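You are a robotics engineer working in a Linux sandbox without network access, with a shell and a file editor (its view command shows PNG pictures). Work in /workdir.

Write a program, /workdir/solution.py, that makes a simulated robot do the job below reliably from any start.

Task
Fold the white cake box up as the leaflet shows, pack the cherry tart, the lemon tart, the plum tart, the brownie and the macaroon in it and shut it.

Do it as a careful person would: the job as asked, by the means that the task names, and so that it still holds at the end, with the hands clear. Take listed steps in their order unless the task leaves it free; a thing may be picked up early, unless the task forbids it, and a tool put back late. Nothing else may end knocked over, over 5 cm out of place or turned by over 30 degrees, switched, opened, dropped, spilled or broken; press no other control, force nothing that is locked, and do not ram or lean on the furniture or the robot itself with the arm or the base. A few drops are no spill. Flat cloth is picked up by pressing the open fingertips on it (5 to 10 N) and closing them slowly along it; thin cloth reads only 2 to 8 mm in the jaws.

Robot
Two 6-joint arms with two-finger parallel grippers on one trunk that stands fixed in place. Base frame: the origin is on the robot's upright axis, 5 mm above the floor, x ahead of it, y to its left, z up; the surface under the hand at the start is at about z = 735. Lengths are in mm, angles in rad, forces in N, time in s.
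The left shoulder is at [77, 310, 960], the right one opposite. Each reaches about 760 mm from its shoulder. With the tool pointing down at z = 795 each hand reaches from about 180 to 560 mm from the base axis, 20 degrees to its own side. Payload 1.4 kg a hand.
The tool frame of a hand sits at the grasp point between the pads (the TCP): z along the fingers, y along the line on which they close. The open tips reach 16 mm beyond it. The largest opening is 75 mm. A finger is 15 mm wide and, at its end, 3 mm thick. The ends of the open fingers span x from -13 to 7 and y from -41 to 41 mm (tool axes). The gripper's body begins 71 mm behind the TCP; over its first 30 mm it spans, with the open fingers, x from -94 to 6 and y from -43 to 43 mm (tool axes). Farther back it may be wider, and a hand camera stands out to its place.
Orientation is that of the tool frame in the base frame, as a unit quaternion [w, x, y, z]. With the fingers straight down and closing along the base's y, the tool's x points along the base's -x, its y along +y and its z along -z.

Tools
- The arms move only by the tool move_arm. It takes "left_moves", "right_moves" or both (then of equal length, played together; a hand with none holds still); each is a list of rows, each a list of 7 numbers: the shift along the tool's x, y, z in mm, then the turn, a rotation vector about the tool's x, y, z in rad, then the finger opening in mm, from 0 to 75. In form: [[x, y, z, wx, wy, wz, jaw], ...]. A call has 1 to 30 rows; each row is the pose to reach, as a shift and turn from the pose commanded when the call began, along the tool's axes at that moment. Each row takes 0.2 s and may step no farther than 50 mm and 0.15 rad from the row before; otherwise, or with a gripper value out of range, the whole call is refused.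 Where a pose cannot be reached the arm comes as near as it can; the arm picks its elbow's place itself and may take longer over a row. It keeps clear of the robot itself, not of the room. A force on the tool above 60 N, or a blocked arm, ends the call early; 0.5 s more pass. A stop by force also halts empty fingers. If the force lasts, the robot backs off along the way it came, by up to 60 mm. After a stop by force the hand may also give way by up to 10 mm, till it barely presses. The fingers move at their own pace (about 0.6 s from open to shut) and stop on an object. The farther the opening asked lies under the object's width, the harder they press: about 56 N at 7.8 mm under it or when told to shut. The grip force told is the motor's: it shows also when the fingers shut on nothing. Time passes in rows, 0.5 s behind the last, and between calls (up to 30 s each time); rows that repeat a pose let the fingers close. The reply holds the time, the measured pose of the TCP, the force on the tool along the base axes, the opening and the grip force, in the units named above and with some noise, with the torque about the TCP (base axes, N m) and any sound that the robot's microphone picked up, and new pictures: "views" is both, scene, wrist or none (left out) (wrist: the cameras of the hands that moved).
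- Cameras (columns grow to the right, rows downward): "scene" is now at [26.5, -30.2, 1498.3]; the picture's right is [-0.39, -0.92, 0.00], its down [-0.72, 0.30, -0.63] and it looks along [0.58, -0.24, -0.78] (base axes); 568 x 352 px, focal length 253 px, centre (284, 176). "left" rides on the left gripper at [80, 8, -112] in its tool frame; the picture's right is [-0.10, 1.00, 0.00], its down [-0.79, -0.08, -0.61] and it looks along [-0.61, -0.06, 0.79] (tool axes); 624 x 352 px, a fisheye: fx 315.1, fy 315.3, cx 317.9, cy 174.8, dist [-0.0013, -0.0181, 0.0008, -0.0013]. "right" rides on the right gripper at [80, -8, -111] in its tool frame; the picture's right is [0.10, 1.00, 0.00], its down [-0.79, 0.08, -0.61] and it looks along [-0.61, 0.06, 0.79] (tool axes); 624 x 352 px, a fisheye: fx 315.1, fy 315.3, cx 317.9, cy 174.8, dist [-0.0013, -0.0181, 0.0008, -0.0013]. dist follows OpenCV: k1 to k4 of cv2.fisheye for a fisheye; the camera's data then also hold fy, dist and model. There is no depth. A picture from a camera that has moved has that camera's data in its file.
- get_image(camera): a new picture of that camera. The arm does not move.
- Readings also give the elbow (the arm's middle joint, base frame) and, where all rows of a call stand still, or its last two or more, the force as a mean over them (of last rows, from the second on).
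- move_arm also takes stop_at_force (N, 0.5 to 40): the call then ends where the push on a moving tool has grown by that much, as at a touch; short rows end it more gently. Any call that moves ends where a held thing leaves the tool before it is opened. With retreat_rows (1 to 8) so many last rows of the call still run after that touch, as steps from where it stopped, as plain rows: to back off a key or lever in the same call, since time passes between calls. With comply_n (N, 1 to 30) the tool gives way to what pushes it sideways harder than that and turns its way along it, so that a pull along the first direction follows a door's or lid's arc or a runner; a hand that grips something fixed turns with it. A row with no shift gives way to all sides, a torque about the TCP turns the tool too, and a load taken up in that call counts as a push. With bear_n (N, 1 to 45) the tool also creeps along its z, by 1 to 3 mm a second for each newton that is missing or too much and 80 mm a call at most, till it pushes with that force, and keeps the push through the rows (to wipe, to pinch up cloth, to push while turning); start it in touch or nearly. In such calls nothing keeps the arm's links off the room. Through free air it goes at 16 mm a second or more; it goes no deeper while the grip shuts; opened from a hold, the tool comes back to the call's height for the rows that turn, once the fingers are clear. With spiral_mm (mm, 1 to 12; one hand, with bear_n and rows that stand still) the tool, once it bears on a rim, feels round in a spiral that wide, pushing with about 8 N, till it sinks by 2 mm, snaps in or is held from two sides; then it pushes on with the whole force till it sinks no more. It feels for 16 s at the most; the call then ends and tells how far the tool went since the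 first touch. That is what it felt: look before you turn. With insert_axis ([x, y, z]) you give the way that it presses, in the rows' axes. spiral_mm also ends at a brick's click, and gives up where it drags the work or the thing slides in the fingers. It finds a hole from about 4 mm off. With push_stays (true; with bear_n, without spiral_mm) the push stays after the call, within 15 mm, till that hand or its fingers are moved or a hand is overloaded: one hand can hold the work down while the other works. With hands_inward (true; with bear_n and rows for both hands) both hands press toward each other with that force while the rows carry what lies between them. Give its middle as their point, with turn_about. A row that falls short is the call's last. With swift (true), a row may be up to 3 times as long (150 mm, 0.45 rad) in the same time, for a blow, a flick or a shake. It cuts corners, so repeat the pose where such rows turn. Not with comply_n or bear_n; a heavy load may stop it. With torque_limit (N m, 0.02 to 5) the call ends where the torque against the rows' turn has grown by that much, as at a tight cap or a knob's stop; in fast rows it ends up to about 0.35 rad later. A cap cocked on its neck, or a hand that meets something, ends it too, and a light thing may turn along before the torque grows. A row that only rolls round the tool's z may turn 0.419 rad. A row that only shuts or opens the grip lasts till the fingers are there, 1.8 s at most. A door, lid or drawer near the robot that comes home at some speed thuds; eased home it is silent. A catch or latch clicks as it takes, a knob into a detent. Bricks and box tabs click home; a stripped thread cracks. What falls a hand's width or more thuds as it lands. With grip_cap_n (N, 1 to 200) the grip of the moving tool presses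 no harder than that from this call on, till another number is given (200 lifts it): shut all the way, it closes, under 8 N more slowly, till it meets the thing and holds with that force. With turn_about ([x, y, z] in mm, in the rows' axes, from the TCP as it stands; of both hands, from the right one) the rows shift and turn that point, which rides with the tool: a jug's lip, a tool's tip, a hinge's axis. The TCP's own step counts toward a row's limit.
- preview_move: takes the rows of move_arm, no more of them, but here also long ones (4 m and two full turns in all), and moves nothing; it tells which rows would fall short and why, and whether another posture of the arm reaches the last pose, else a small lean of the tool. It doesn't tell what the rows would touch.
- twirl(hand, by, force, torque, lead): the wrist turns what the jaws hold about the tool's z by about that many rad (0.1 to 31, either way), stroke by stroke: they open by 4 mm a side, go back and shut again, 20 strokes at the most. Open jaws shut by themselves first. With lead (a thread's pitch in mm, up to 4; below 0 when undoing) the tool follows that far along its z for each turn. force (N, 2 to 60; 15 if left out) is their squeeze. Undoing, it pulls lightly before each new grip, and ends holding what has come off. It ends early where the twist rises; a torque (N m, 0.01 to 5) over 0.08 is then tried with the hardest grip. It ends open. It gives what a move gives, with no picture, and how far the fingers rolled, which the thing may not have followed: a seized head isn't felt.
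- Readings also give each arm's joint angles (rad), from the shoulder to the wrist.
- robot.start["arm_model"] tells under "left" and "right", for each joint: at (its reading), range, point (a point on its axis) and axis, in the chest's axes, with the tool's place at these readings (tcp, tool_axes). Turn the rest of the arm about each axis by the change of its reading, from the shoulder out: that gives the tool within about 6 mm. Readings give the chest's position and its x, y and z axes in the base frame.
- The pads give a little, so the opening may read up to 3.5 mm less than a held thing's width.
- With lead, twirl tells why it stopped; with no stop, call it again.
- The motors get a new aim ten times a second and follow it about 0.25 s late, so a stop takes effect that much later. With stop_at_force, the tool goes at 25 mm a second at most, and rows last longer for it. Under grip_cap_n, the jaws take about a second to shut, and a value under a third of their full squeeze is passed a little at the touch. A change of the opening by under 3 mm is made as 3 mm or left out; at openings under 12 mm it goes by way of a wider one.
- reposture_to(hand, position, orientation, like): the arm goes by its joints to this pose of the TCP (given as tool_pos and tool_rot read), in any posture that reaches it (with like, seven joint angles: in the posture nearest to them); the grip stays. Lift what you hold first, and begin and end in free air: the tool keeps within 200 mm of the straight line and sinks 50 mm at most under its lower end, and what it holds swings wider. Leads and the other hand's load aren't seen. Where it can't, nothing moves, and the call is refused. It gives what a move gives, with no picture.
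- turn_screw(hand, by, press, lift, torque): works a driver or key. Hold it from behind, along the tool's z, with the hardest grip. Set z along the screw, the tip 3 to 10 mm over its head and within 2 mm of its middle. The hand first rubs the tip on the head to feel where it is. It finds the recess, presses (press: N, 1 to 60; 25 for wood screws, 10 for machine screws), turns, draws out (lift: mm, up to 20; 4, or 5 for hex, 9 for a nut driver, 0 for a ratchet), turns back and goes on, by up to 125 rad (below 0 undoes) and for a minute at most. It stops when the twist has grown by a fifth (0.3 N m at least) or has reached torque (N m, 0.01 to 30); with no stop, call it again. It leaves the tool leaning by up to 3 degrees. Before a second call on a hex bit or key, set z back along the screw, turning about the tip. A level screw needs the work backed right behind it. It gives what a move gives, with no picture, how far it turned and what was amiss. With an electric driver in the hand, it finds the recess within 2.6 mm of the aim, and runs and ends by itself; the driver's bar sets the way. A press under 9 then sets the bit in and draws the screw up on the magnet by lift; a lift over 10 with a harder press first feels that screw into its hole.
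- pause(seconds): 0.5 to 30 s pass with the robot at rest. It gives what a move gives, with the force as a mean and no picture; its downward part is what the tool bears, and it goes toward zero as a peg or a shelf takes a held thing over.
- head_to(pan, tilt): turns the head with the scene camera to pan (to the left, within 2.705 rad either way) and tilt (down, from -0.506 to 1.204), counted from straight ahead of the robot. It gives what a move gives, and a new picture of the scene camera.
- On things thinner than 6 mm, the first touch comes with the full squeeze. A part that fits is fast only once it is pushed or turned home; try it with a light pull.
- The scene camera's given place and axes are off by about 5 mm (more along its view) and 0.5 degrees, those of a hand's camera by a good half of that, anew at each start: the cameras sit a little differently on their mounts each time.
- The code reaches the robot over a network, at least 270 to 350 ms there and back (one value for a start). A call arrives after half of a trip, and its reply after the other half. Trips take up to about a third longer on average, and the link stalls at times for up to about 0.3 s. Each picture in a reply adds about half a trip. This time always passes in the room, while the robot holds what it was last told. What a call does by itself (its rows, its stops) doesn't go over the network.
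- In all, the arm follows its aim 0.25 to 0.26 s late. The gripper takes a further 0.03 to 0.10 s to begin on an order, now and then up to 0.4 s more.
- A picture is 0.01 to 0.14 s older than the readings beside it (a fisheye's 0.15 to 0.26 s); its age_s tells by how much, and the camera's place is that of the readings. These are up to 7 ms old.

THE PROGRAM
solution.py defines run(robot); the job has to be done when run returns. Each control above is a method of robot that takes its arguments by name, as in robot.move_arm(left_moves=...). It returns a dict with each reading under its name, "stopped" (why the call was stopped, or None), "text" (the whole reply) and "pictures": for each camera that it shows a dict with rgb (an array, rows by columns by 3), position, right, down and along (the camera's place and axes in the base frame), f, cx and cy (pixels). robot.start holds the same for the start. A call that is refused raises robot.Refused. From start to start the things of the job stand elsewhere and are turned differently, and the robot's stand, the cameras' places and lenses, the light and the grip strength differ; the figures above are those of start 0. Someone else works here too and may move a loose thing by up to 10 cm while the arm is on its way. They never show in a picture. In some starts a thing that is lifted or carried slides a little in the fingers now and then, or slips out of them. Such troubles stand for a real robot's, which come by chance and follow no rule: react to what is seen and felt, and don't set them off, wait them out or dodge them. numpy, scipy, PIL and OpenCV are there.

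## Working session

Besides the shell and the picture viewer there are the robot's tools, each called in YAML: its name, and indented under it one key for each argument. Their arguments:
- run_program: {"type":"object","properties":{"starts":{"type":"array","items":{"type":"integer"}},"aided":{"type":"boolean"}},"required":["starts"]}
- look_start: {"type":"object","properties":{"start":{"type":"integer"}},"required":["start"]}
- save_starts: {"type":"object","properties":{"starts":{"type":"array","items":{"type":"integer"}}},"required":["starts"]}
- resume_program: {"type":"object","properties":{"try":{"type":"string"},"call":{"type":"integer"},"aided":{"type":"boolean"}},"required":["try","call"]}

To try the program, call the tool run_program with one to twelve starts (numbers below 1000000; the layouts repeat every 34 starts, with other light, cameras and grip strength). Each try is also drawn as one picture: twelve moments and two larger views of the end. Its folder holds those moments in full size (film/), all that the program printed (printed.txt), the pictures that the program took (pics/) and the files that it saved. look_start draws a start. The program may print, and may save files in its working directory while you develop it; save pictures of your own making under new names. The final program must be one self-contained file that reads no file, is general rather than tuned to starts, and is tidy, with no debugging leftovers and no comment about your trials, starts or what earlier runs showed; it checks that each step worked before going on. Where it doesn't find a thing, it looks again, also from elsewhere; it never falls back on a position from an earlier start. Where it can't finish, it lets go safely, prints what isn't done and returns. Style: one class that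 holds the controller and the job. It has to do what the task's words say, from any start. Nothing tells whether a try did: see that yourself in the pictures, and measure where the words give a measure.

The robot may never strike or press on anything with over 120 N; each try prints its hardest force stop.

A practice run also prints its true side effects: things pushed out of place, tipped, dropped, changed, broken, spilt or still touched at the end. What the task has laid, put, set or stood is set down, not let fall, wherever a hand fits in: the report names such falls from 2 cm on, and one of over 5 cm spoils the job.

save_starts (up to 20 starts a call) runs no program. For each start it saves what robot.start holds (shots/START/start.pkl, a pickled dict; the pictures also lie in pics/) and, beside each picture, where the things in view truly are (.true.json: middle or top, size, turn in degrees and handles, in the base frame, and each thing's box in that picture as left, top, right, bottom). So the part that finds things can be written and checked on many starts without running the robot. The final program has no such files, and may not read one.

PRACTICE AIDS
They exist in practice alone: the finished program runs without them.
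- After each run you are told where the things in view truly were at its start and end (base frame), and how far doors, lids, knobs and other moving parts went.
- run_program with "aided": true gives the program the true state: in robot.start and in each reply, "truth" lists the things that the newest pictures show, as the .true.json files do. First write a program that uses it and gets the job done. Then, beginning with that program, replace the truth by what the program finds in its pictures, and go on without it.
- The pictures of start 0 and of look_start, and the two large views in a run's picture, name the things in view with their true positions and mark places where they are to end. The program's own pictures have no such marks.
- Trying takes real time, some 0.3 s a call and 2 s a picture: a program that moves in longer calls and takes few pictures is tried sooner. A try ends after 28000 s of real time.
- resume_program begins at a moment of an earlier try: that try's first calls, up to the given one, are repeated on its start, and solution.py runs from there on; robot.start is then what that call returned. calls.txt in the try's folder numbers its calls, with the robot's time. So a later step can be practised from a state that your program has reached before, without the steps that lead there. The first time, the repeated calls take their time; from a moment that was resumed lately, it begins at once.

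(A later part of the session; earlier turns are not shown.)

```bash
cd /workdir; ls dev; wc -l dev/p[0-9]*_*.py; cat dev/mk.sh; cat dev/part.sh; cat dev/e_part.py
```

```text
an1.py
an2.py
an3.py
an4.py
an5.py
an6.py
an7.py
an8.py
an_arms.py
base0.py
bx.py
cam.py
dbg.py
e_dent.py
e_ear.py
e_grip.py
e_l0.py
e_l1.py
e_part.py
e_pr.py
e_roll.py
e_sq.py
e_x.py
earsim.py
er.py
exp.py
exp1.py
exp_arms.py
exp_click.py
exp_horn.py
exp_lift.py
exp_lift2.py
exp_pack.py
exp_roll.py
exp_shut.py
exp_stroke.py
exp_stroke2.py
exp_tuck.py
fake.py
fk.sh
fl.py
gr.py
gv.py
jt.py
kin.py
lib.py
logs.py
lp.py
mac.py
map.py
mk.sh
mont.py
mv.py
nt.sh
old
old_p1.txt
ortho.py
ov.py
p0_head.py
p1_arm.py
p2_see.py
p3_survey.py
p4_fold.py
p5_plan.py
p6_pack.py
p7_shut.py
p8_job.py
part.sh
pd.py
pd2.py
pd3.py
pr.py
pt.py
reach.py
rl.py
sm.sh
sq.sh
st_bend.py
st_first.py
t_drag.py
t_far.py
t_first.py
t_pack.py
t_roll.py
t_roll2.py
t_see.py
t_shut.py
tab.py
tab2.py
tips.py
tp.py
tr.py
truetip.py
vis.py
zoom.py
   314 dev/p0_head.py
   320 dev/p1_arm.py
   286 dev/p2_see.py
   100 dev/p3_survey.py
   480 dev/p4_fold.py
   186 dev/p5_plan.py
   244 dev/p6_pack.py
   128 dev/p7_shut.py
    75 dev/p8_job.py
  2133 total
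#!/bin/bash
# mk.sh [expfile] [run folder, call number to resume after]
cd /workdir; cat dev/p[0-9]*_*.py dev/dbg.py > dev/lib.py; cat dev/lib.py ${1:-dev/exp.py} > solution.py
if [ -n "$2" ]; then python3 - "$2" "$3" >> solution.py <<'P'
import sys,pickle,base64,zlib
L=pickle.load(open(sys.argv[1]+'/log.pkl','rb')); e=[e for _,_,e in L if e and e['n']==int(sys.argv[2])+1][0]
print('STATE=%r'%base64.b64encode(zlib.compress(pickle.dumps(e['pre']))))
P
fi
python3 -c "import solution"
#!/bin/bash
# part.sh RUN_START CALL 'from step' 'to step'
cd /workdir; (cat dev/e_part.py; echo "FROM,TO='$3','$4'") > /tmp/e_part.py; dev/mk.sh /tmp/e_part.py runs/${1%_*}_start${1#*_} $2
def exp(s):
    steps=CakeBoxPacker.steps(s); names=[t.what for t in steps]
    a=[i for i,n in enumerate(names) if FROM in n][0]; b=[i for i,n in enumerate(names) if TO in n][0]
    for i in range(a,b+1):
        try: steps[i].do(s.make_room(steps[i:]))
        except Trouble as t: s.failed(steps[i],t); break
```

```bash
cd /workdir; cat dev/p6_pack.py; cat dev/p8_job.py
```

```text
    # ------------------------------------------------------------------ finding the pastries

    def learn_white(self, view):
        """Notes the colour in which a camera shows the empty floor of the box."""
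        floor = apply(self.box(), self.skin['floor'])[None, :, :2]
        rgb, shown = self.from_above(view, floor, self.x[2] + CARD)
        if shown.mean() > .3:
            self.white.setdefault(view[0], np.median(rgb[shown], 0))

    def looks(self, view, kind):
        """For each pixel its colour, and how much that is like a pastry's: from -1 to 1, and 0 where it is hidden."""
        name, picture, _, mask = view
        red, green, blue = np.log((cv2.GaussianBlur(picture['rgb'].astype(np.float32), (0, 0), .7) + 8) / (self.white[name] + 8)).T
        colour = np.array([red - green, green - blue, (red + green + blue) / 3]).T
        odds = {each: (1 + (((colour - mean) / spread) ** 2).sum(2) / 12) ** -7.5 / np.prod(spread)
                for each, (mean, spread) in COLOURS.items()}
        likeness = ((2 * odds[kind] + sum(odds[each] for each in IN_GLARE.get(kind, ()))) / (sum(odds.values()) + .02) - 1) * (1 - mask)
        return np.dstack([colour, np.pad(likeness[1:-1, 1:-1], 1)]).astype(np.float32)

    def spot(self, view, kind, places):
        """How well a pastry shows at the best of the places (x, y, z, yaw), and that place made exact."""
        looks, camera = self.looks(view, kind), self.camera(*view[:2])

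        def pixels(points):
            return project(view[1], apply(inverse(camera), points))

        def merits(spots, near):
            face = PASTRIES[kind].face @ about(UP, near[3]).T
            rim = face[ConvexHull(pixels(near[:3] + face), qhull_options='QJ').vertices]
            rim, middle = finer([*rim, rim[0]], 32 // len(rim) or 1)[1:], (rim.max(0) + rim.min(0)) / 2
            rings = np.array([sample(looks, pixels(spots[:, None] + middle + scale * (rim - middle)))
                              for scale in (.35, .7, .86, .95, 1.05, 1.14, 1.3, 1.6)])
            patch = (rings[:4, ..., 3] - rings[4:, ..., 3]).mean((0, 2)) / 2
            edge = np.linalg.norm((rings[3] - rings[4]) * [2, 2, 1, 0], axis=2)
            return patch * (.6 + .8 * (edge / (edge + .5)).mean(1))

        likeness = sample(cv2.blur(looks[..., 3], (5, 5)), pixels(places[None, :, :3] + PASTRIES[kind].face.mean(0)))[0]
        places = places[np.argsort(-likeness)[:1500]]
        best = places[merits(places[:, :3], np.median(places[:30], 0)).argmax()]
        axes = np.array([[1, 0, 0], [0, 1, 0], 3 * unit(best[:3] + 15 * UP - camera[:3, 3]) * (view[0] != 'scene')])
        level, shifts = best[2], np.array(list(product((0, -1, 1, -2, 2), repeat=3))) @ axes
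        for size in (3, 1.5, 1.5, .7):
            spots, trials = best[:3] + size * shifts, []
            for turn in range(-4, 5) if kind == 'brownie' else [0]:
                near = best + [0, 0, 0, 3.5 * size * turn]
                merit = merits(spots, near) - ((spots[:, 2] - level) / 30) ** 2
                trials.append((merit.max(), np.r_[spots[merit.argmax()], near[3]]))
            merit, best = max(trials, key=lambda trial: trial[0])
        return merit, best

    def contents(self):
        """Points all over the pastries that are in the box."""
        return apply(self.box(), np.vstack([np.zeros((0, 3)), *self.packed.values()]))

    @staticmethod
    def pastry_points(kind, place):
        return apply(pose(about(UP, place[3]), place[:3]), filled(PASTRIES[kind].body))

    def in_box(self, places):
        return np.all(np.abs((places[..., :2] - self.x[:2]) @ self.box()[:2, :2]) < PANELS['floor'][3][1], -1)

    def note_pastry(self, kind, place):
        self.loose.pop(kind, None)
        if self.in_box(place):
            self.packed[kind] = apply(inverse(self.box()), self.pastry_points(kind, place))
        else:
            self.loose[kind] = place

    def find_pastries(self, view):
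        """Looks all over the table for the pastries that are not yet known to be in the box."""
        level = self.x[2] + np.where(self.in_box(GRID), CARD, BOARD * self.board)
        places, self.loose = np.dstack([GRID, level, 0 * level])[::2, ::2][self.table[::2, ::2] > 0], {}
        for kind in PASTRIES:
            if kind not in self.packed:
                taken = np.vstack([self.contents(), *(self.pastry_points(*item) for item in self.loose.items())])
                merit, place = self.spot(view, kind, places[cdist(places[:, :2], taken[::3, :2]).min(1, initial=99) > 12])
                if merit > .17:
                    self.note_pastry(kind, place)

    def find_near(self, hand, reply, kind, place):
        """Finds a pastry exactly in a hand's picture, close to where it should be."""
        places = np.array([[dx, dy, 0, 0] for dx, dy in product(range(-36, 37, 4), repeat=2)]) + place
        merit, found = self.spot(self.views({hand: reply['pictures'][hand]})[0], kind, places)
        if merit < .3 or np.linalg.norm(found[:2] - place[:2]) > 25:
            raise Trouble(f'the {kind} is not where it was')
        self.note_pastry(kind, found)

    # ------------------------------------------------------------------ packing

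    @staticmethod
    def gripping(grasp, height, jaw):
        R = about(UP, grasp.heading) @ about([0, 1, 0], -grasp.pitch) @ np.diag([-1., 1, -1])
        point = np.add(grasp[:3], [*polar(-grasp.short, grasp.heading), grasp.waist + grasp.pitch / 12 + height])
        return Way(pose(R, point) @ pose(p=5 * UP - TIP), float(jaw))

    def carrying(self, start, end, jaw):
        """Waypoints that take a held pastry up from one grasp and across to above another."""
        return [self.gripping(Grasp(*grasp)._replace(z=self.x[2] + CARRY), 0, jaw) for grasp in np.linspace(start, end, 7)]

    @staticmethod
    def grasps(hand, place, step, manner):
        """Grasps at a place (x, y, z, yaw), a step apart in heading; those that point away from the shoulder first."""
        out = place[:3] - SHOULDER[hand]
        natural = np.degrees(np.arctan2(out[1], out[0]))
        turns = np.arange(-180, 180, step) + (place[3] - natural) % step
        return [Grasp(*place[:3], natural + turn, *manner) for turn in sorted(turns, key=abs) if abs(turn) < 110]

    def grasp_room(self, hand, grasp, jaw, points, table):
        """The room for a hand at a pastry. Little has to do, and at a pinch the hand may graze what lies about."""
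        ways = [self.gripping(grasp, height, jaw) for height in (0, 25, 55)]
        least = min(apply(ways[0].pose, np.vstack(BODY))[:, 2].min() - table, *(self.ease(hand, way) for way in ways))
        for way in ways:
            if least > -5:
                least = min(least, self.clearance(hand, way, points, PARKED[OTHER[hand]]))
        return 1 + (3.5 if least > 0 else .2) * least

    def berth(self, hand):
        """The next free place in the box: the corners, from the one farthest from the hand's shoulder, then the middle."""
        berths = apply(self.box(), np.insert(np.array(BERTHS, float), 2, CARD, 1))
        berths[:4] = berths[np.argsort(-np.linalg.norm(berths[:4] - SHOULDER[hand], axis=1))]
        return berths[cdist(berths[:, :2], self.contents()[:, :2]).min(1, initial=27).argmax()]

    def pack_stances(self, kind, hands=HANDS, shift=np.zeros(3)):
        """The hand, its grasp of a pastry where that lies, and its grasp where it sets it down in the box.

        The shift tells how far from where the head saw them the things round the pastry lie for the hand.
        A hand that leans far sees the pastry badly, so that counts as too little room if moving the box could spare it.
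        """
        if kind not in self.loose:
            return AMPLE, None
        place, width, chosen, upright = self.loose[kind], PASTRIES[kind].width, {}, []
        board = np.insert(GRID[self.board & (np.linalg.norm(GRID + shift[:2] - place[:2], axis=2) > 60)][::5], 2, self.x[2] + BOARD, 1)
        points = np.vstack([self.scenery['standing'], self.box_points(), self.contents(), board,
                            *(self.pastry_points(*item) for item in self.loose.items() if item[0] != kind)])
        points = points[points[:, 2] > self.x[2] + 6]

        def room(option):
            hand, (pitch, short) = option
            manner = pitch, short, PASTRIES[kind].waist
            least, start = self.roomiest(self.grasps(hand, place, 90 if kind == 'brownie' else 15, manner),
                                         lambda grasp: self.grasp_room(hand, grasp, width + 24, points + shift, self.x[2] + shift[2]))
            if least < 0:
                return least

            def end_room(end):
                own = self.grasp_room(hand, end, width + 12, points, self.x[2])
                return own if own < 0 else min(own, 3.5 * self.room(hand, self.carrying(start, end, width), points))

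            own, end = self.roomiest(self.grasps(hand, np.r_[self.berth(hand), 0], 15, (min(pitch, 48), *manner[1:])), end_room)
            chosen[option] = (hand, start, end)
            upright.append(pitch < 50 and least > 3 * ENOUGH)
            return min(least, own, ENOUGH - 1 if pitch > 50 and any(upright) else own)

        hands = sorted(hands, key=lambda hand: np.linalg.norm(place[:3] - SHOULDER[hand]))
        least, option = self.roomiest([*product(hands, product((25, 35, 15, 44, 5), [0])),
                                       *product(hands, [(52, 0), (59, 0), (59, 6), (59, 11)])], room)
        return least, chosen.get(option)

    def set_jaws(self, hand, jaw, rows):
        """Moves the jaws with a light grip while the arm stands still."""
        self.goal[hand] = self.goal[hand]._replace(jaw=float(jaw))
        self.call('move_arm', grip_cap_n=2.5, **{hand + '_moves': [[0.] * 6 + [float(jaw)]] * rows})

    def holds(self, hand, force=.6):
        return self.reading[hand + '_gripper_width'] > 18 and self.reading[hand + '_grasp_force'] > force

    def close_on(self, hand, kind, way):
        """Brings the open jaws exactly to a waypoint round a pastry, and shuts them till they just hold it.

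        Jaws that shut in one go overshoot, so they close on a brittle pastry step by step. As they make
        no small moves, each step goes by way of a wider opening.
        """
        aim = way.pose
        for _ in range(3):
            self.move(**{hand: [way._replace(pose=aim)]}, speed=80, hold=1)
            error = gap(self.tool(hand), way.pose)[:3]
            if np.linalg.norm(error) < 1.6:
                break
            aim = pose(p=np.clip(.8 * error, -4, 4)) @ aim
            if self.solve(hand, aim) is None:
                break
        if PASTRIES[kind].brittle:
            for jaw in PASTRIES[kind].width - np.arange(-.5, 9, .4):
                self.set_jaws(hand, jaw + 4.5, 2)
                self.set_jaws(hand, jaw, 4)
                if self.holds(hand, 1.5):
                    break
        else:
            self.set_jaws(hand, 0, 9)
        if not self.holds(hand):
            raise Trouble(f'the jaws did not close on the {kind}')

    def take(self, kind):
        """Looks at a pastry with one hand, from ever closer, and grips it. Returns the hand and the grasps, as pack_stances does."""
        hands, seen = HANDS, self.loose[kind][:3].copy()
        for looks in range(6):
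            room, choice = self.pack_stances(kind, hands, self.loose[kind][:3] - seen)
            if room < 0 or choice is None:
                raise Trouble(f'no hand gets at the {kind}')
            hand, start, _ = choice
            at = partial(self.gripping, start, jaw=PASTRIES[kind].width + 24)
            hands, above = [hand], at(max(30 if looks else 50, start.pitch))
            off = np.linalg.norm(gap(self.goal[hand].pose, above.pose) * [1, 1, 1, 40, 40, 40])
            if looks > 1 and off < 6 * looks:
                self.move(**{hand: [above]}, speed=80)
                self.close_on(hand, kind, at(0))
                return choice
            self.calibrate(hand)
            self.park(OTHER[hand])
            reply = self.move(**{hand: [above] if off < 45 else self.route(hand, above.pose, above.jaw)}, hold=2, views='wrist')
            self.find_near(hand, reply, kind, np.r_[self.loose[kind][:2], seen[2], self.loose[kind][3]])
        raise Trouble(f'the {kind} keeps moving')

    def set_down(self, hand, kind, grasp):
        at, jaw = partial(self.gripping, grasp), self.goal[hand].jaw
        self.move(**{hand: [self.carrying(grasp, grasp, jaw)[0], at(10, jaw), at(-2, jaw)._replace(speed=25)]}, speed=80, hold=1)
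        jaw = PASTRIES[kind].width + 12
        return self.move(**{hand: [at(0, jaw)] * 6 + [at(40, jaw), at(52, 70)]}, speed=80, hold=2, views='wrist')

    def pack(self, kind, _):
        """Takes a pastry from wherever it lies now and sets it down in the box."""
        self.park(*HANDS)
        reply = self.call('get_image', camera='scene')
        self.see(reply)
        self.find_pastries(self.views(reply['pictures'])[0])
        if kind in self.loose:
            hand, start, end = self.take(kind)
            berth, across = apply(inverse(self.box()), end[:3]), self.carrying(start, end, self.goal[hand].jaw)
            reply = self.move(**{hand: across}, speed=110, hold=2, views='both')
            if not self.holds(hand):
                raise Trouble(f'the {kind} slipped out of the jaws')
            try:
                self.see(reply)
                if np.linalg.norm(apply(self.box(), berth) - end[:3]) > 25:
                    raise Trouble('the box has moved')
            except Trouble:
                self.move(**{hand: across[::-1]}, speed=110)
                self.set_down(hand, kind, start)
                raise
            end = Grasp(*apply(self.box(), berth), *end[3:])
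            self.find_near(hand, self.set_down(hand, kind, end), kind, np.array(end[:4]))
        if kind not in self.packed:
            raise Trouble(f'the {kind} is not to be seen')

    # ------------------------------------------------------------------ the job

    def steps(self):
        def flap(what, name):
            return Step(what, [name], partial(self.flap_stance, name), partial(self.fold_flap, name))

        def ear(what, name):
            return Step(f'fold the {what} ear in', [PANELS[name][0], name], partial(self.ear_stances, name), partial(self.fold_ear, name))

        def side(what, pick):
            return Step(what, ['sideR', 'sideL'], partial(self.side_stance, pick), lambda choice: self.fold_flap(*choice))

        return [side('fold one side up', max), side('fold the other side up', min),
                ear('right back', 'bearR'), ear('left back', 'bearL'), ear('right front', 'fearR'), ear('left front', 'fearL'),
                flap('crease the top of the front wall', 'top'), flap('fold the front wall up', 'front'),
                Step('roll the inner wall over and lock its tabs', ['front', 'inner'], self.roll_stances, self.double_wall),
                flap('fold the right wing in', 'wingR'), flap('fold the left wing in', 'wingL'), flap('fold the flap in', 'flap'),
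                Step('fold the back wall up', ['back'], self.raise_stances, self.raise_back),
                Step('bring the box to where it can be shut', [], self.shut_stances, lambda _: None),
                *(Step(f'pack the {kind}', [], partial(self.pack_stances, kind), partial(self.pack, kind)) for kind in PASTRIES),
                Step('shut the lid', ['back', 'lid', 'flap'], self.shut_stances, self.shut)]

    def let_go(self):
        """Takes both hands off the work and parks them. Returns those that could not be parked."""
        hands = sorted(HANDS, key=lambda each: np.linalg.norm(self.goal[each].push[:3]))
        for hand in hands * 3:
            if hand in hands:
                with suppress(Trouble, self.robot.Refused):
                    self.lift_off(hand)
                    hands.remove(hand)
        return hands

    def look_again(self, creases):
        """Finds how the box is after a failure: from the head while no arm hides it, then from one hand after the other."""
        with suppress(Trouble):
            self.see(self.call('get_image', camera='scene'), *creases)
        for hand in sorted(self.calibrated or ['right'], reverse=self.failures % 2):
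            with suppress(Trouble):
                return self.see(self.travel(hand, self.vantage(hand, self.x[:3], 290), 75., hold=2, views='both'), *creases)
            self.park(hand)
        raise Trouble('the box is not seen as it should be')

    def attempt(self, steps):
        """Does the first of the steps, with further tries if it fails. Tells whether it is done."""
        for self.failures in range(4):
            try:
                if self.failures:
                    self.look_again(steps[0].creases)
                steps[0].do(self.make_room(steps))
                return True
            except (Trouble, self.robot.Refused) as trouble:
                self.failed(steps[0].what, trouble)
        return False

    def failed(self, what, trouble):
        print(f'A try to {what} failed: {trouble}.')
        self.let_go()

    def work(self):
        try:
            self.survey()
        except (Trouble, self.robot.Refused) as trouble:
            print(f'Nothing is done: {trouble}.')
        else:
            try:
                self.draw_board()
            except (Trouble, self.robot.Refused) as trouble:
                self.failed('draw the board nearer', trouble)
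            steps = self.steps()
            while steps and self.attempt(steps):
                steps.pop(0)
            print(f'Not done: {", ".join(step.what for step in steps)}.' if steps else 'The box is folded, packed and shut.')
        for hand in self.let_go():
            print(f'The {hand} hand could not be parked.')
```

```bash
cd /workdir; cat dev/dbg.py; cat dev/exp.py; grep -n "def roll_ways" -A 95 dev/p4_fold.py
```

```text
import pickle, time, sys, copy, traceback
np.set_printoptions(precision=1,suppress=True,linewidth=220)
TN={'right front ear':'fearR','left front ear':'fearL','right back ear':'bearR','left back ear':'bearL','right side':'sideR','left side':'sideL','front wall':'front','wall top':'top','inner wall':'inner','back wall':'back','lid':'lid','lid flap':'flap','right lid wing':'wingR','left lid wing':'wingL'}
def FAKE(s): return type(s.robot).__name__=='Fake'
def short(c):
    if isinstance(c,Stance): return f'{c.hand[0]}{c.flip:+d}/{c.along:.0f}/{c.pitch}'
    if callable(c): return c.__name__[:5]
    if isinstance(c,(tuple,list)): return '('+' '.join(map(short,c))+')'
    return f'{c:.0f}' if isinstance(c,float) else str(c)
class Dev(CakeBoxPacker):
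    def __init__(s,robot):
        s.log=[]; s.truth={}; s.tt={}; s.ncall=0; s.lines=[]; s.left=None
        super().__init__(robot)
        if 'STATE' in globals():
            import base64,zlib; st=pickle.loads(zlib.decompress(base64.b64decode(STATE))); s.__dict__.update(st); s.goal={h:Way(*g) for h,g in s.goal.items()}; s.reading.update(robot.start if not FAKE(s) else {})
        s.rims=s.rim_points(s.clicks>1); s.note(robot.start); s.log.append(('start',robot.start,None))
    def say(s,*a):
        s.lines.append(f'{s.ncall:3d} '+' '.join(map(str,a)))
    def state(s):
        d={k:copy.deepcopy(v) if k not in('table','free','scenery','board') else v for k,v in s.__dict__.items() if k not in('robot','log','rims','skin','hulls','goal','reading','lines') and not callable(v)}
        d['goal']={h:tuple(g) for h,g in s.goal.items()}; d['reading']={k:v for k,v in s.reading.items() if k not in('pictures','truth','text')}; return d
    def note(s,r):
        for t in r.get('truth',[]):
            n=t['name'].replace('white cake box ',''); n=TN.get(n,n); s.truth[n]=t; s.tt[n]=s.ncall
    def call(s,name,**a):
        pre=s.state(); r=super().call(name,**a); s.ncall+=1; s.note(r)
        stack=[f.name for f in traceback.extract_stack()[:-1] if f.name not in('move','call','travel','<lambda>')]
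        s.log.append((name,r,dict(pre=pre,n=s.ncall,args=a,tag='/'.join(stack[-3:]))))
        for l in r['text'].split('\n'):
            if ('reach' in l or 'heard' in l) and not r['stopped']: s.say('!!',l[:150],stack[-1])
        if r['stopped']: s.say('!!',r['stopped'][:75],stack[-1])
        return r
    def errors(s):
        b=s.truth.get('white cake box'); out=''
        if s.tt.get('white cake box')==s.ncall:
            e=s.x[:3]+[0,0,1.5]-b['centre']; y=np.degrees(wrapped(s.x[5]-np.radians(b['yaw'])))
            if abs(e).max()>4.5 or abs(y)>1.5 or b['tilt']: out+=f" ERR box{e} {y:.1f} t{b['tilt']}"
        for n in NAMES[1:]:
            if s.tt.get(n)==s.ncall and abs(s.truth[n]['now']-s.angle(n))>(5 if n not in('top','inner') else 8): out+=f" ERR {n} {s.angle(n):.0f}/{s.truth[n]['now']:.0f}"
        return out
    def see(s,reply,*changed,**kw):
        if FAKE(s):
            if s.angle('inner')>70: s.clicks=2
            if changed in(('back','lid'),('lid',)): s.loosen(back=(88,1),lid=(93,1))
            if changed==('lid','flap') and s.angle('lid')>70: s.loosen(flap=(90,1))
            return np.ones((2,len(NAMES)))*30
        s.log[-1][2]['see']=(s.x.copy(),s.P.copy(),changed,dict(s.mount)); was=s.x[PLACE]
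        t=super().see(reply,*changed,**kw); d=s.x[PLACE]-was; d[2]=np.degrees(d[2]); e=s.errors(); q=t[0].sum()/t[1].sum()
        if changed or e or q<.72 or abs(d).max()>5: s.say('  see',f'{q:.2f}',*(f'{n}={s.angle(n):.0f}' for n in changed),f'moved {d}' if abs(d).max()>3 else '',e)
        return t
    def bend(s,name,st,*a):
        r=super().bend(name,st,*a); s.say(f"  bend {name} plan {r[0]:.0f} jaw {s.goal[st.hand].jaw:.0f} w {s.reading[st.hand+'_gripper_width']:.0f} g {s.reading[st.hand+'_grasp_force']}"); return r
    def prise(s,name,st,*a):
        r=super().prise(name,st,*a); s.say(f"  bend {name} plan {r[0]:.0f} lift {s.reading[st.hand+'_gripper_width']:.0f} {s.reading[st.hand+'_grasp_force']}"); return r
    def unbend(s,h,*a):
        d=gap(s.tool(h),s.goal[h].pose)[:3]@a[0].args[0][:3,1]; abs(d)>12 and s.say(f'  drift {d:.0f}'); return super().unbend(h,*a)
    def level_on(s,h,make,axis):
        n=len(s.log); t=super().level_on(h,make,axis); s.say(f'  level {t:.1f} P{-make(0).push[2]:.0f}'+'*'*int(s.slippery),','.join(f"{10*axis@r[h+'_moment']:.0f}" for _,r,_ in s.log[n:])); return t
    def find_fingertips(s,h,p):
        ok=super().find_fingertips(h,p); s.say('  tips',h,ok,s.mount[h]); return ok
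    def make_room(s,steps):
        s.left=len(steps); t=time.process_time(); c=super().make_room(steps); s.say(steps[0].what.upper(),short(c),f'room {steps[0].plan()[0]:.0f} cpu {time.process_time()-t:.0f}'); return c
    def slide(s,target):
        s.say('SLIDE',s.x[PLACE]*[1,1,57.3],'->',target*[1,1,57.3]); super().slide(target)
    def drag(s,step):
        a=s.x[PLACE]; super().drag(step); s.say('DRAG',a*[1,1,57.3],'->',s.x[PLACE]*[1,1,57.3])
    def draw_board(s):
        if s.left: return
        a=GRID[s.board].mean(0); n=s.ncall; super().draw_board(); s.ncall>n and s.say('BOARD',a,'->',GRID[s.board].mean(0))
    def close_on(s,h,kind,way):
        n=s.ncall; super().close_on(h,kind,way); s.say('  grip',s.ncall-n,f'{s.goal[h].jaw:.1f}',s.reading[h+'_gripper_width'],s.reading[h+'_grasp_force'])
    def slide_grip(s,path):
        g,p=super().slide_grip(path); len(path)>2 and s.say('  grip',short(g),len(p),'of',len(path)); return g,p
    def failed(s,step,t):
        s.say('FAIL',str(t)[:110],[f'{f.name}:{f.lineno}' for f in traceback.extract_tb(t.__traceback__)][1:]); s.let_go()
    def note_pastry(s,kind,place):
        super().note_pastry(kind,place); t=s.truth.get(kind)
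        if t and s.tt[kind]==s.ncall and not FAKE(s) and s.ncall>8:
            e=place-[*t['centre'][:2],t['foot_top_z'][0],t['yaw']]; e[3]=(e[3]+45)%90-45 if kind=='brownie' else 0
            if abs(e[:3]).max()>18 or traceback.extract_stack()[-2].name=='find_near': s.say('  ',kind,'in' if kind in s.packed else 'at',place[:2].round(),'err',e.round(),'tilt',t['tilt'])
    def find_near(s,hand,reply,kind,place):
        if FAKE(s): return s.note_pastry(kind,place)
        super().find_near(hand,reply,kind,place)
    def find_pastries(s,view):
        if not(FAKE(s) and s.ncall>4): super().find_pastries(view)
    def survey(s):
        if 'STATE' not in globals(): super().survey()
    def steps(s): return super().steps()[-(s.left or 99):]
    def overlay(s,name,pic,x=None,k=2):
        x=s.x if x is None else x; mask=s.hidden(name,pic)
        im=cv2.resize(pic['rgb'],None,fx=k,fy=k,interpolation=cv2.INTER_CUBIC)
        cs,_=cv2.findContours(cv2.resize(mask.astype(np.uint8),None,fx=k,fy=k),cv2.RETR_LIST,cv2.CHAIN_APPROX_NONE); cv2.drawContours(im,cs,-1,(0,0,255),1)
        idx,P,uv,n,w=s.view_of_rims(name,pic,mask,x)
        if len(idx):
            way,st=s.edges_near(s.whiteness(pic),mask,uv,n,3)
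            for p,g in zip(uv,(st>.2)&(abs(way)<1.5)): cv2.circle(im,tuple(int(v) for v in (p+.5)*k),1,(0,255,0) if g else (255,0,0),-1)
        return im
    def save(s):
        open('notes.txt','w').write('\n'.join(s.lines)+'\n')
        if not FAKE(s): s.log.append(('end',{},dict(pre=s.state(),n=s.ncall+1))); pickle.dump(s.log,open('log.pkl','wb'))
def run(robot):
    s=getattr(robot,'Dev',Dev)(robot) if type(robot).__name__=='Fake' else Dev(robot)
    try: exp(s)
    except Exception as e: s.say('EXC',repr(e),[f'{f.name}:{f.lineno}' for f in traceback.extract_tb(e.__traceback__)][2:])
    s.say('END t',round(s.reading['t']),'cpu',round(time.process_time())); s.save(); return s
WATCH=('front','top','inner','fearR','fearL','sideR','sideL')
def rep(s,h,cr,*names):
    if FAKE(s) or not s.truth: return
    F=inverse(s.crease(cr)); T=F@s.tool(h); r=s.reading; w=r[h+'_gripper_width']; j=w/2+1.2
    s.say(sorted(apply(T,TIP+[[0,j,0],[0,-j,0]])[:,1:].round().astype(int).tolist()),round(np.degrees(np.arctan2(T[1,2],-T[2,2]))),'F',(F[:3,:3]@r[h+'_ft_force']).round(),'w',w,'g',r[h+'_grasp_force'],[round(s.truth[k]['now']) if s.tt.get(k)==s.ncall else '-' for k in names],s.truth['white cake box']['centre'],s.truth['white cake box']['tilt'],tab(s) if 'inner' in names else '')
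def tab(s):
    a=np.radians(np.cumsum([s.truth[k]['now'] for k in WATCH[:3]])); L=np.array([41.2,6.8,41.7]); return f'tab {-86.5-L@np.cos(a):.1f}/{1.5+L@np.sin(a):.1f}'
def exp(s): s.work()
281:    def roll_ways(self, stance):
282-        """With the outer fingertip braced at the front wall's foot, the inner one levels the inner wall and rolls it over.
283-
284-        Every other try presses nearer to the front wall, in case the card has bent at the farther of its two creases.
285-        """
286-        frame, flat = self.crease('front'), (46, 52) if self.failures % 2 else (42, 60)
287-
288-        def at(lean, jaw, foot=(4, 0), force=(0, 0)):
289-            return self.fingertip(frame, stance, foot, -lean, jaw, force, jaw / 2 + 2.5)
290-
291-        level = [at(62, 60, (32, 8)), at(62, 60, (8, 1)), at(62, 60, force=(-5, -8)),
292-                 *(at(*point, force=(-12, -12)) for point in finer([(62, 60), (51, 57), flat], 3)), at(*flat, force=(-8, -20))]
293-        path = finer([flat, (35, flat[1] / 2 + 24), (30, 47), (26, 39), (22, 31), (17, 23)], 3)
294-        return at(56, 60, (62, 40)), level, [at(*point, force=(-5, -30)) for point in path]
295-
296-    def upright(self, stance):
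297-        """The room and the stance for the same hand when it stands upright over the front wall."""
298-        return self.roomiest([stance._replace(pitch=stance.pitch + more) for more in (0, 8, 16, 24)], lambda option: min(
299-            self.ease(stance.hand, self.fingertip(self.crease('front'), option, (-4, z), 0, 40)) for z in (4, 70)))
300-
301-    def roll_stances(self):
302-        """Stances of the hand that holds the front wall up and of the one that rolls the inner wall over.
303-
304-        Where the holder's fingers widen towards a side wall, it has to lean well away from that.
305-        """
306-        frame, points = self.crease('front'), self.obstacles(box=False)
307-
308-        def room(pair):
309-            holder, roller = pair
310-            at = partial(self.astride, frame, holder, 34)
311-            held = at(TILT + 4, 52, press=PRESS)
312-            least = self.room(holder.hand, [held, at(0, 75, press=PRESS), at(0, 75, 90)], points)
313-            if least < 0:
314-                return least
315-            above, level, roll = self.roll_ways(roller)
316-            return min(least, self.room(roller.hand, [above, *level[:2], *roll[::5]], points, held), self.upright(roller)[0])
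317-
318-        return self.roomiest([(holder, roller) for roller in self.stances(['left'], (45, -45), (0, 12, 24))
319-                              for holder in self.stances(['right'], [-50 * np.sign(roller.along)], (12, 22, 8))
320-                              if holder.pitch > 8 or holder.flip * holder.along < 0], room)
321-
322-    def level_inner_wall(self, holder, roller):
323-        """Brings the rolling hand on to the wall that the other holds up. The box gives way a little, as both hands feel."""
324-        above = self.roll_ways(roller)[0]
325-        self.see(self.travel(roller.hand, above.pose, above.jaw, hold=2, views='both'), 'top')
326-        above, level, _ = self.roll_ways(roller)
327-        pivot = apply(self.tool(holder.hand), TIP)
328-        self.move(**{roller.hand: [above] + level}, speed=60, hold=1)
329-        shift = apply(self.tool(holder.hand), TIP) - pivot
330-        tips = apply(self.tool(roller.hand), TIP + np.outer([-.5, .5], [0, level[-1].jaw, 0])) - shift
331-        turn = min(0., apply(inverse(self.crease('front')), tips)[:, 1].max()) / (roller.along - holder.along)
332-        self.x[PLACE] = *(pivot + shift + rotation(turn * UP) @ (self.x[:3] - pivot))[:2], self.x[5] + turn
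333-
334-    def roll_down(self, holder, roller):
335-        """One hand holds the front wall up while the other rolls the inner wall down over the ears, and stays there."""
336-        hand = roller.hand
337-        self.park(hand)
338-        _, held = self.bend('front', holder, FOLDS['front'][0])
339-        self.loosen(front=(81, 3), fearR=(93, 6), fearL=(93, 6))
340-        self.level_inner_wall(holder, roller); rep(self,'left','front',*WATCH)
341-        _, level, roll = self.roll_ways(roller)
342-        held = partial(self.astride, self.crease('front'), *held.args[1:])
343-        back = partial(self.astride, self.crease('front'), holder, 48, TILT)
344-        self.move(**{holder.hand: [held(TILT, 66, press=PRESS), held(TILT, 66, press=3), held(TILT, 70, 2), back(75, 2),
345-                                   back(75, press=PRESS), back(60, press=PRESS)]}, speed=50, hold=2, grip=10); rep(self,'left','front',*WATCH)
346-        for _ in range(3):
347-            self.move(**{hand: roll}, speed=45, hold=3, grip=40); rep(self,'left','front',*WATCH)
348-            if self.reading[hand + '_gripper_width'] < roll[-1].jaw + 6:
349-                break
350-            undo = [way._replace(push=way.push / 5) for way in roll[-1:] * 3 + roll[::-2]]
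351-            self.move(**{hand: undo + level[-2:]}, speed=45, hold=3); rep(self,'left','front',*WATCH)
352-        else:
353-            self.move(**{hand: level[::-1]}, speed=60)
354-            raise Trouble('the inner wall jams on the ears')
355-        self.hold_middle(holder, roller)
356-
357-    def hold_middle(self, holder, roller):
358-        """The holding hand lets the front wall go and holds the floor down in its middle, out of the other hand's way."""
359-        back, middle = (partial(self.astride, self.crease('front'), holder, inset, TILT, 75) for inset in (48, 95))
360-        ways = [*[back(press=PRESS)] * 3, back(press=6), back(4), back(20), middle(20), middle(-1)._replace(speed=40), middle(press=14)]
361-        rolled = self.goal[roller.hand]
362-        self.move(**{roller.hand: [rolled._replace(push=rolled.push / 3)], holder.hand: ways}, speed=80); rep(self,'left','front',*WATCH)
363-        self.loosen(**LOCKED)
364-
365-    def squeeze_home(self, stance):
366-        """The jaws squeeze and rock the double wall till its tabs are over their slots, then ease off and let them sink in.
367-
368-        The fingertips stay well above the floor, or the inner one would get caught in a slot.
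369-        """
370-        def at(height, tilt, jaw, press=0., out=-3.4):
371-            return self.fingertip(frame, stance, (out, height), tilt, jaw, (0, -press))
372-
373-        hand, frame = stance.hand, self.crease('front')
374-        for height in range(16, 46, 5):
375-            self.move(**{hand: [at(height, -2, 32, out=-12)]}, speed=70, hold=1); rep(self,'left','front',*WATCH)
376-            if apply(inverse(frame) @ self.tool(hand), TIP)[2] > 13:
```

```bash
cd /workdir; dev/nt.sh 135_26 95 135 | cut -c1-220
```

```text
 96 CREASE THE TOP OF THE FRONT WALL r+1/0/0 room 25 cpu 0
103 level -3.0 P24 10,9,8,5,2
105 bend top plan 52 lift 52 7.3
106 see 0.84 top=11 
107 bend top plan 60 jaw 51 w 54 g 9.4
108 see 0.82 top=25 
109 bend top plan 80 jaw 44 w 43 g 0.0
110 see 0.77 top=42 
112 bend top plan 135 jaw 24 w 26 g 0.1
113 see 0.70 top=69 
113 FOLD THE FRONT WALL UP r+1/0/0 room 52 cpu 0
114 bend front plan 41 jaw 41 w 55 g 11.9
115 see 0.78 front=12 
116 bend front plan 62 jaw 44 w 57 g 10.2
117 see 0.73 front=21 
118 bend front plan 81 jaw 52 w 55 g 8.5
119 see 0.73 front=24 
120 bend front plan 84 jaw 51 w 50 g 0.1
121 see 0.66 front=45 
121 ROLL THE INNER WALL OVER AND LOCK ITS TABS (r+1/-50/12 l+1/45/0) room 11 cpu 1
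122 see 0.69 
124 bend front plan 84 jaw 58 w 58 g 0.0
126 see 0.65 top=76 ERR front 81/88
127 [[-44, 40], [1, -2]] -44 F [0. 5. 17.] w 59.0 g 0.0 [87, 8, 94, 89, 89, 78, 82] [457.0, -120.0, 739.0] 0 tab -46.6/42.8
128 [[-44, 40], [1, -2]] -43 F [0. 7. 17.] w 59.0 g 0.1 [54, 11, 99, 82, 83, 79, 82] [459.0, -126.0, 739.0] 0 tab -73.6/52.5
129 [[-32, 3], [7, -10]] -18 F [-0. 8. 31.] w 38.7 g 33.8 [60, 4, 108, 89, 83, 81, 82] [459.0, -126.0, 739.0] 0 tab -69.3/49.5
130 [[-44, 40], [2, -2]] -42 F [0. 9. 22.] w 60.5 g 0.1 [56, 8, 104, 82, 83, 81, 82] [459.0, -125.0, 739.0] 0 tab -71.7/50.4
131 [[-32, 3], [6, -10]] -18 F [-1. 5. 32.] w 38.2 g 34.9 [58, 5, 112, 85, 86, 86, 86] [459.0, -128.0, 739.0] 0 tab -69.6/45.4
132 [[-45, 40], [1, -2]] -43 F [0. 8. 20.] w 60.5 g 0.0 [54, 8, 109, 84, 84, 85, 86] [459.0, -127.0, 739.0] 0 tab -72.8/47.3
133 !! stopped in row 17 (right hand): the held thing left the tool; the commanded roll_down
134 [[-33, 3], [6, -10]] -18 F [3. 4. 33.] w 38.2 g 35.2 [56, 7, 116, 87, 87, 89, 89] [458.0, -131.0, 739.0] 0 tab -71.0/42.9
135 [[-45, 39], [1, -3]] -43 F [-0. 7. 20.] w 59.4 g 0.0 [52, 9, 113, 86, 86, 88, 88] [458.0, -130.0, 739.0] 0 tab -73.6/44.5
```

```bash
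cd /workdir; cat > dev/e_x.py <<'E'
def exp(s):
    steps=CakeBoxPacker.steps(s); names=[t.what for t in steps]
    i=[i for i,n in enumerate(names) if 'roll' in n][0]
    s.failures=1
    try: steps[i].do(s.make_room(steps[i:]))
    except Trouble as t: s.failed(steps[i],t)
E
dev/mk.sh dev/e_x.py runs/135_start26 121; dev/nt.sh 135_26 136 200 | cut -c1-200 | grep -v "^... \[\[" | head -40
```

```text
136 FAIL the inner wall jams on the ears ['double_wall:1432', 'roll_down:1363']
143 see 0.78 front=47 inner=-3 moved [4.5 -12.4 -1.3] ERR fearR 93/82
144 see 0.77 front=44 inner=3 ERR front 44/50 ERR sideR 79/84 ERR fearR 88/82
144 ROLL THE INNER WALL OVER AND LOCK ITS TABS (r+1/-50/12 l+1/45/0) room 11 cpu 1
145 see 0.81 ERR front 41/50
147 bend front plan 84 jaw 56 w 57 g 0.1
148 see 0.70 top=71 moved [-1.6 -3.1 0.6] ERR front 82/88
157 FAIL the inner wall jams on the ears ['double_wall:1432', 'roll_down:1363']
162 see 0.79 front=44 inner=5 moved [5.2 -11.7 -1.9] ERR fearR 93/82
163 see 0.81 front=45 inner=1 ERR fearR 92/82 ERR fearL 93/84
163 ROLL THE INNER WALL OVER AND LOCK ITS TABS (r+1/-50/22 l+1/45/12) room 5 cpu 1
165 see 0.58 ERR fearL 96/84
167 bend front plan 84 jaw 59 w 58 g 0.0
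169 see 0.72 top=73 ERR front 82/88
178 FAIL the inner wall jams on the ears ['double_wall:1432', 'roll_down:1363']
183 see 0.78 front=46 inner=2 moved [-0.4 -15.3 -3.3] ERR fearR 93/82
184 see 0.78 front=46 inner=2 
184 SLIDE [467.1 -173.7 209.4] -> [475. -200. 169.]
184 grip (sideR r+1/0/0 0) 17 of 17
188 see 0.78 moved [1. 3.6 0.6] 
188 ROLL THE INNER WALL OVER AND LOCK ITS TABS (r+1/50/12 l+1/-45/24) room 13 cpu 24
189 see 0.81 ERR front 44/49
191 bend front plan 84 jaw 58 w 56 g 0.0
192 see 0.77 top=72 
195 !! stopped in row 21 (left hand): the held thing left the tool; the commanded roll_down
```

resume_program:
  try: "135_start26"
  call: 121
  aided: true

```text
start 26: the program ran to its end; ended at 610 s after 14 calls; force stops 1, the hardest at 60 N; side effects: none; picture: runs/145_start26/film.png
truly, at the start (base frame, mm): white cake box middle [478.0, -201.0, 739.0], turned -165.0 degrees; cherry tart middle [501.0, 255.0, 760.0], turned 151.0 degrees; white cake box inside top [478.0, -203.0, 740.0], turned -165.0 degrees; lemon tart middle [570.0, 216.0, 760.0], turned -172.0 degrees; plum tart middle [640.0, 176.0, 760.0], turned -135.0 degrees; brownie middle [495.0, 173.0, 761.0], turned 159.0 degrees; macaroon middle [573.0, 128.0, 762.0], turned 151.0 degrees; white cake box right front ear middle [337.0, -125.0, 739.0], turned to 0.0 degrees (shut 90.0, open 0.0); white cake box wall top middle [445.0, -74.0, 739.0], turned to -0.0 degrees (shut 90.0, open 0.0); white cake box inner wall middle [439.0, -52.0, 739.0], turned to 0.0 degrees (shut 90.0, open 0.0); white cake box front wall middle [451.0, -98.0, 739.0], turned to -0.0 degrees (shut 90.0, open 0.0); white cake box right side middle [365.0, -231.0, 739.0],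 turned to 0.0 degrees (shut 90.0, open 0.0); white cake box right back ear middle [392.0, -334.0, 739.0], turned to 0.0 degrees (shut 90.0, open 0.0); white cake box left front ear middle [564.0, -67.0, 739.0], turned to 0.0 degrees (shut 90.0, open 0.0); white cake box back wall middle [505.0, -305.0, 739.0], turned to -0.0 degrees (shut 90.0, open 0.0); white cake box left side middle [591.0, -172.0, 739.0], turned to 0.0 degrees (shut 90.0, open 0.0)
truly, at the end (base frame, mm): white cake box middle [472.0, -135.0, 739.0], turned -142.0 degrees; cherry tart middle [501.0, 255.0, 760.0], turned 151.0 degrees; white cake box inside top [473.0, -136.0, 740.0], turned -142.0 degrees; lemon tart middle [570.0, 216.0, 760.0], turned -172.0 degrees; plum tart middle [640.0, 176.0, 760.0], turned -135.0 degrees; brownie middle [495.0, 173.0, 761.0], turned 159.0 degrees; macaroon middle [573.0, 128.0, 762.0], turned 151.0 degrees; white cake box right lid wing middle [519.0, -368.0, 739.0], turned to 0.1 degrees (shut 90.0, open 0.0); white cake box right back ear middle [463.0, -248.0, 762.0], turned to 89.5 degrees (shut 90.0, open 0.0); white cake box right side middle [393.0, -197.0, 759.0], turned to 81.2 degrees (shut 90.0, open 0.0); white cake box right front ear middle [359.0, -113.0, 763.0], turned to 80.2 degrees (shut 90.0, open 0.0)
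truly, parts that move: white cake box right front ear turns from 90 (shut) to 0 (open) degrees: 0 at the start, -22.2 to 146.7 on the way, 80.2 at the end; white cake box wall top turns from 90 (shut) to 0 (open) degrees: -0 at the start, -0.1 to 15.6 on the way, 5.3 at the end; white cake box inner wall turns from 90 (shut) to 0 (open) degrees: 0 at the start, 0 to 128.8 on the way, 71 at the end; white cake box front wall turns from 90 (shut) to 0 (open) degrees: -0 at the start, -0.1 to 90.6 on the way, 51.8 at the end; white cake box right side turns from 90 (shut) to 0 (open) degrees: 0 at the start, 0 to 146.3 on the way, 81.2 at the end; white cake box right back ear turns from 90 (shut) to 0 (open) degrees: 0 at the start, -22.5 to 172 on the way, 89.5 at the end; white cake box left front ear turns from 90 (shut) to 0 (open) degrees: 0 at the start, -23.6 to 151.5 on the way, 82.7 at the end; white cake box back wall turns from 90 (shut) to 0 (open) degrees: -0 at the start, -0.4 to 0.2 on the way, -0 at the end
```

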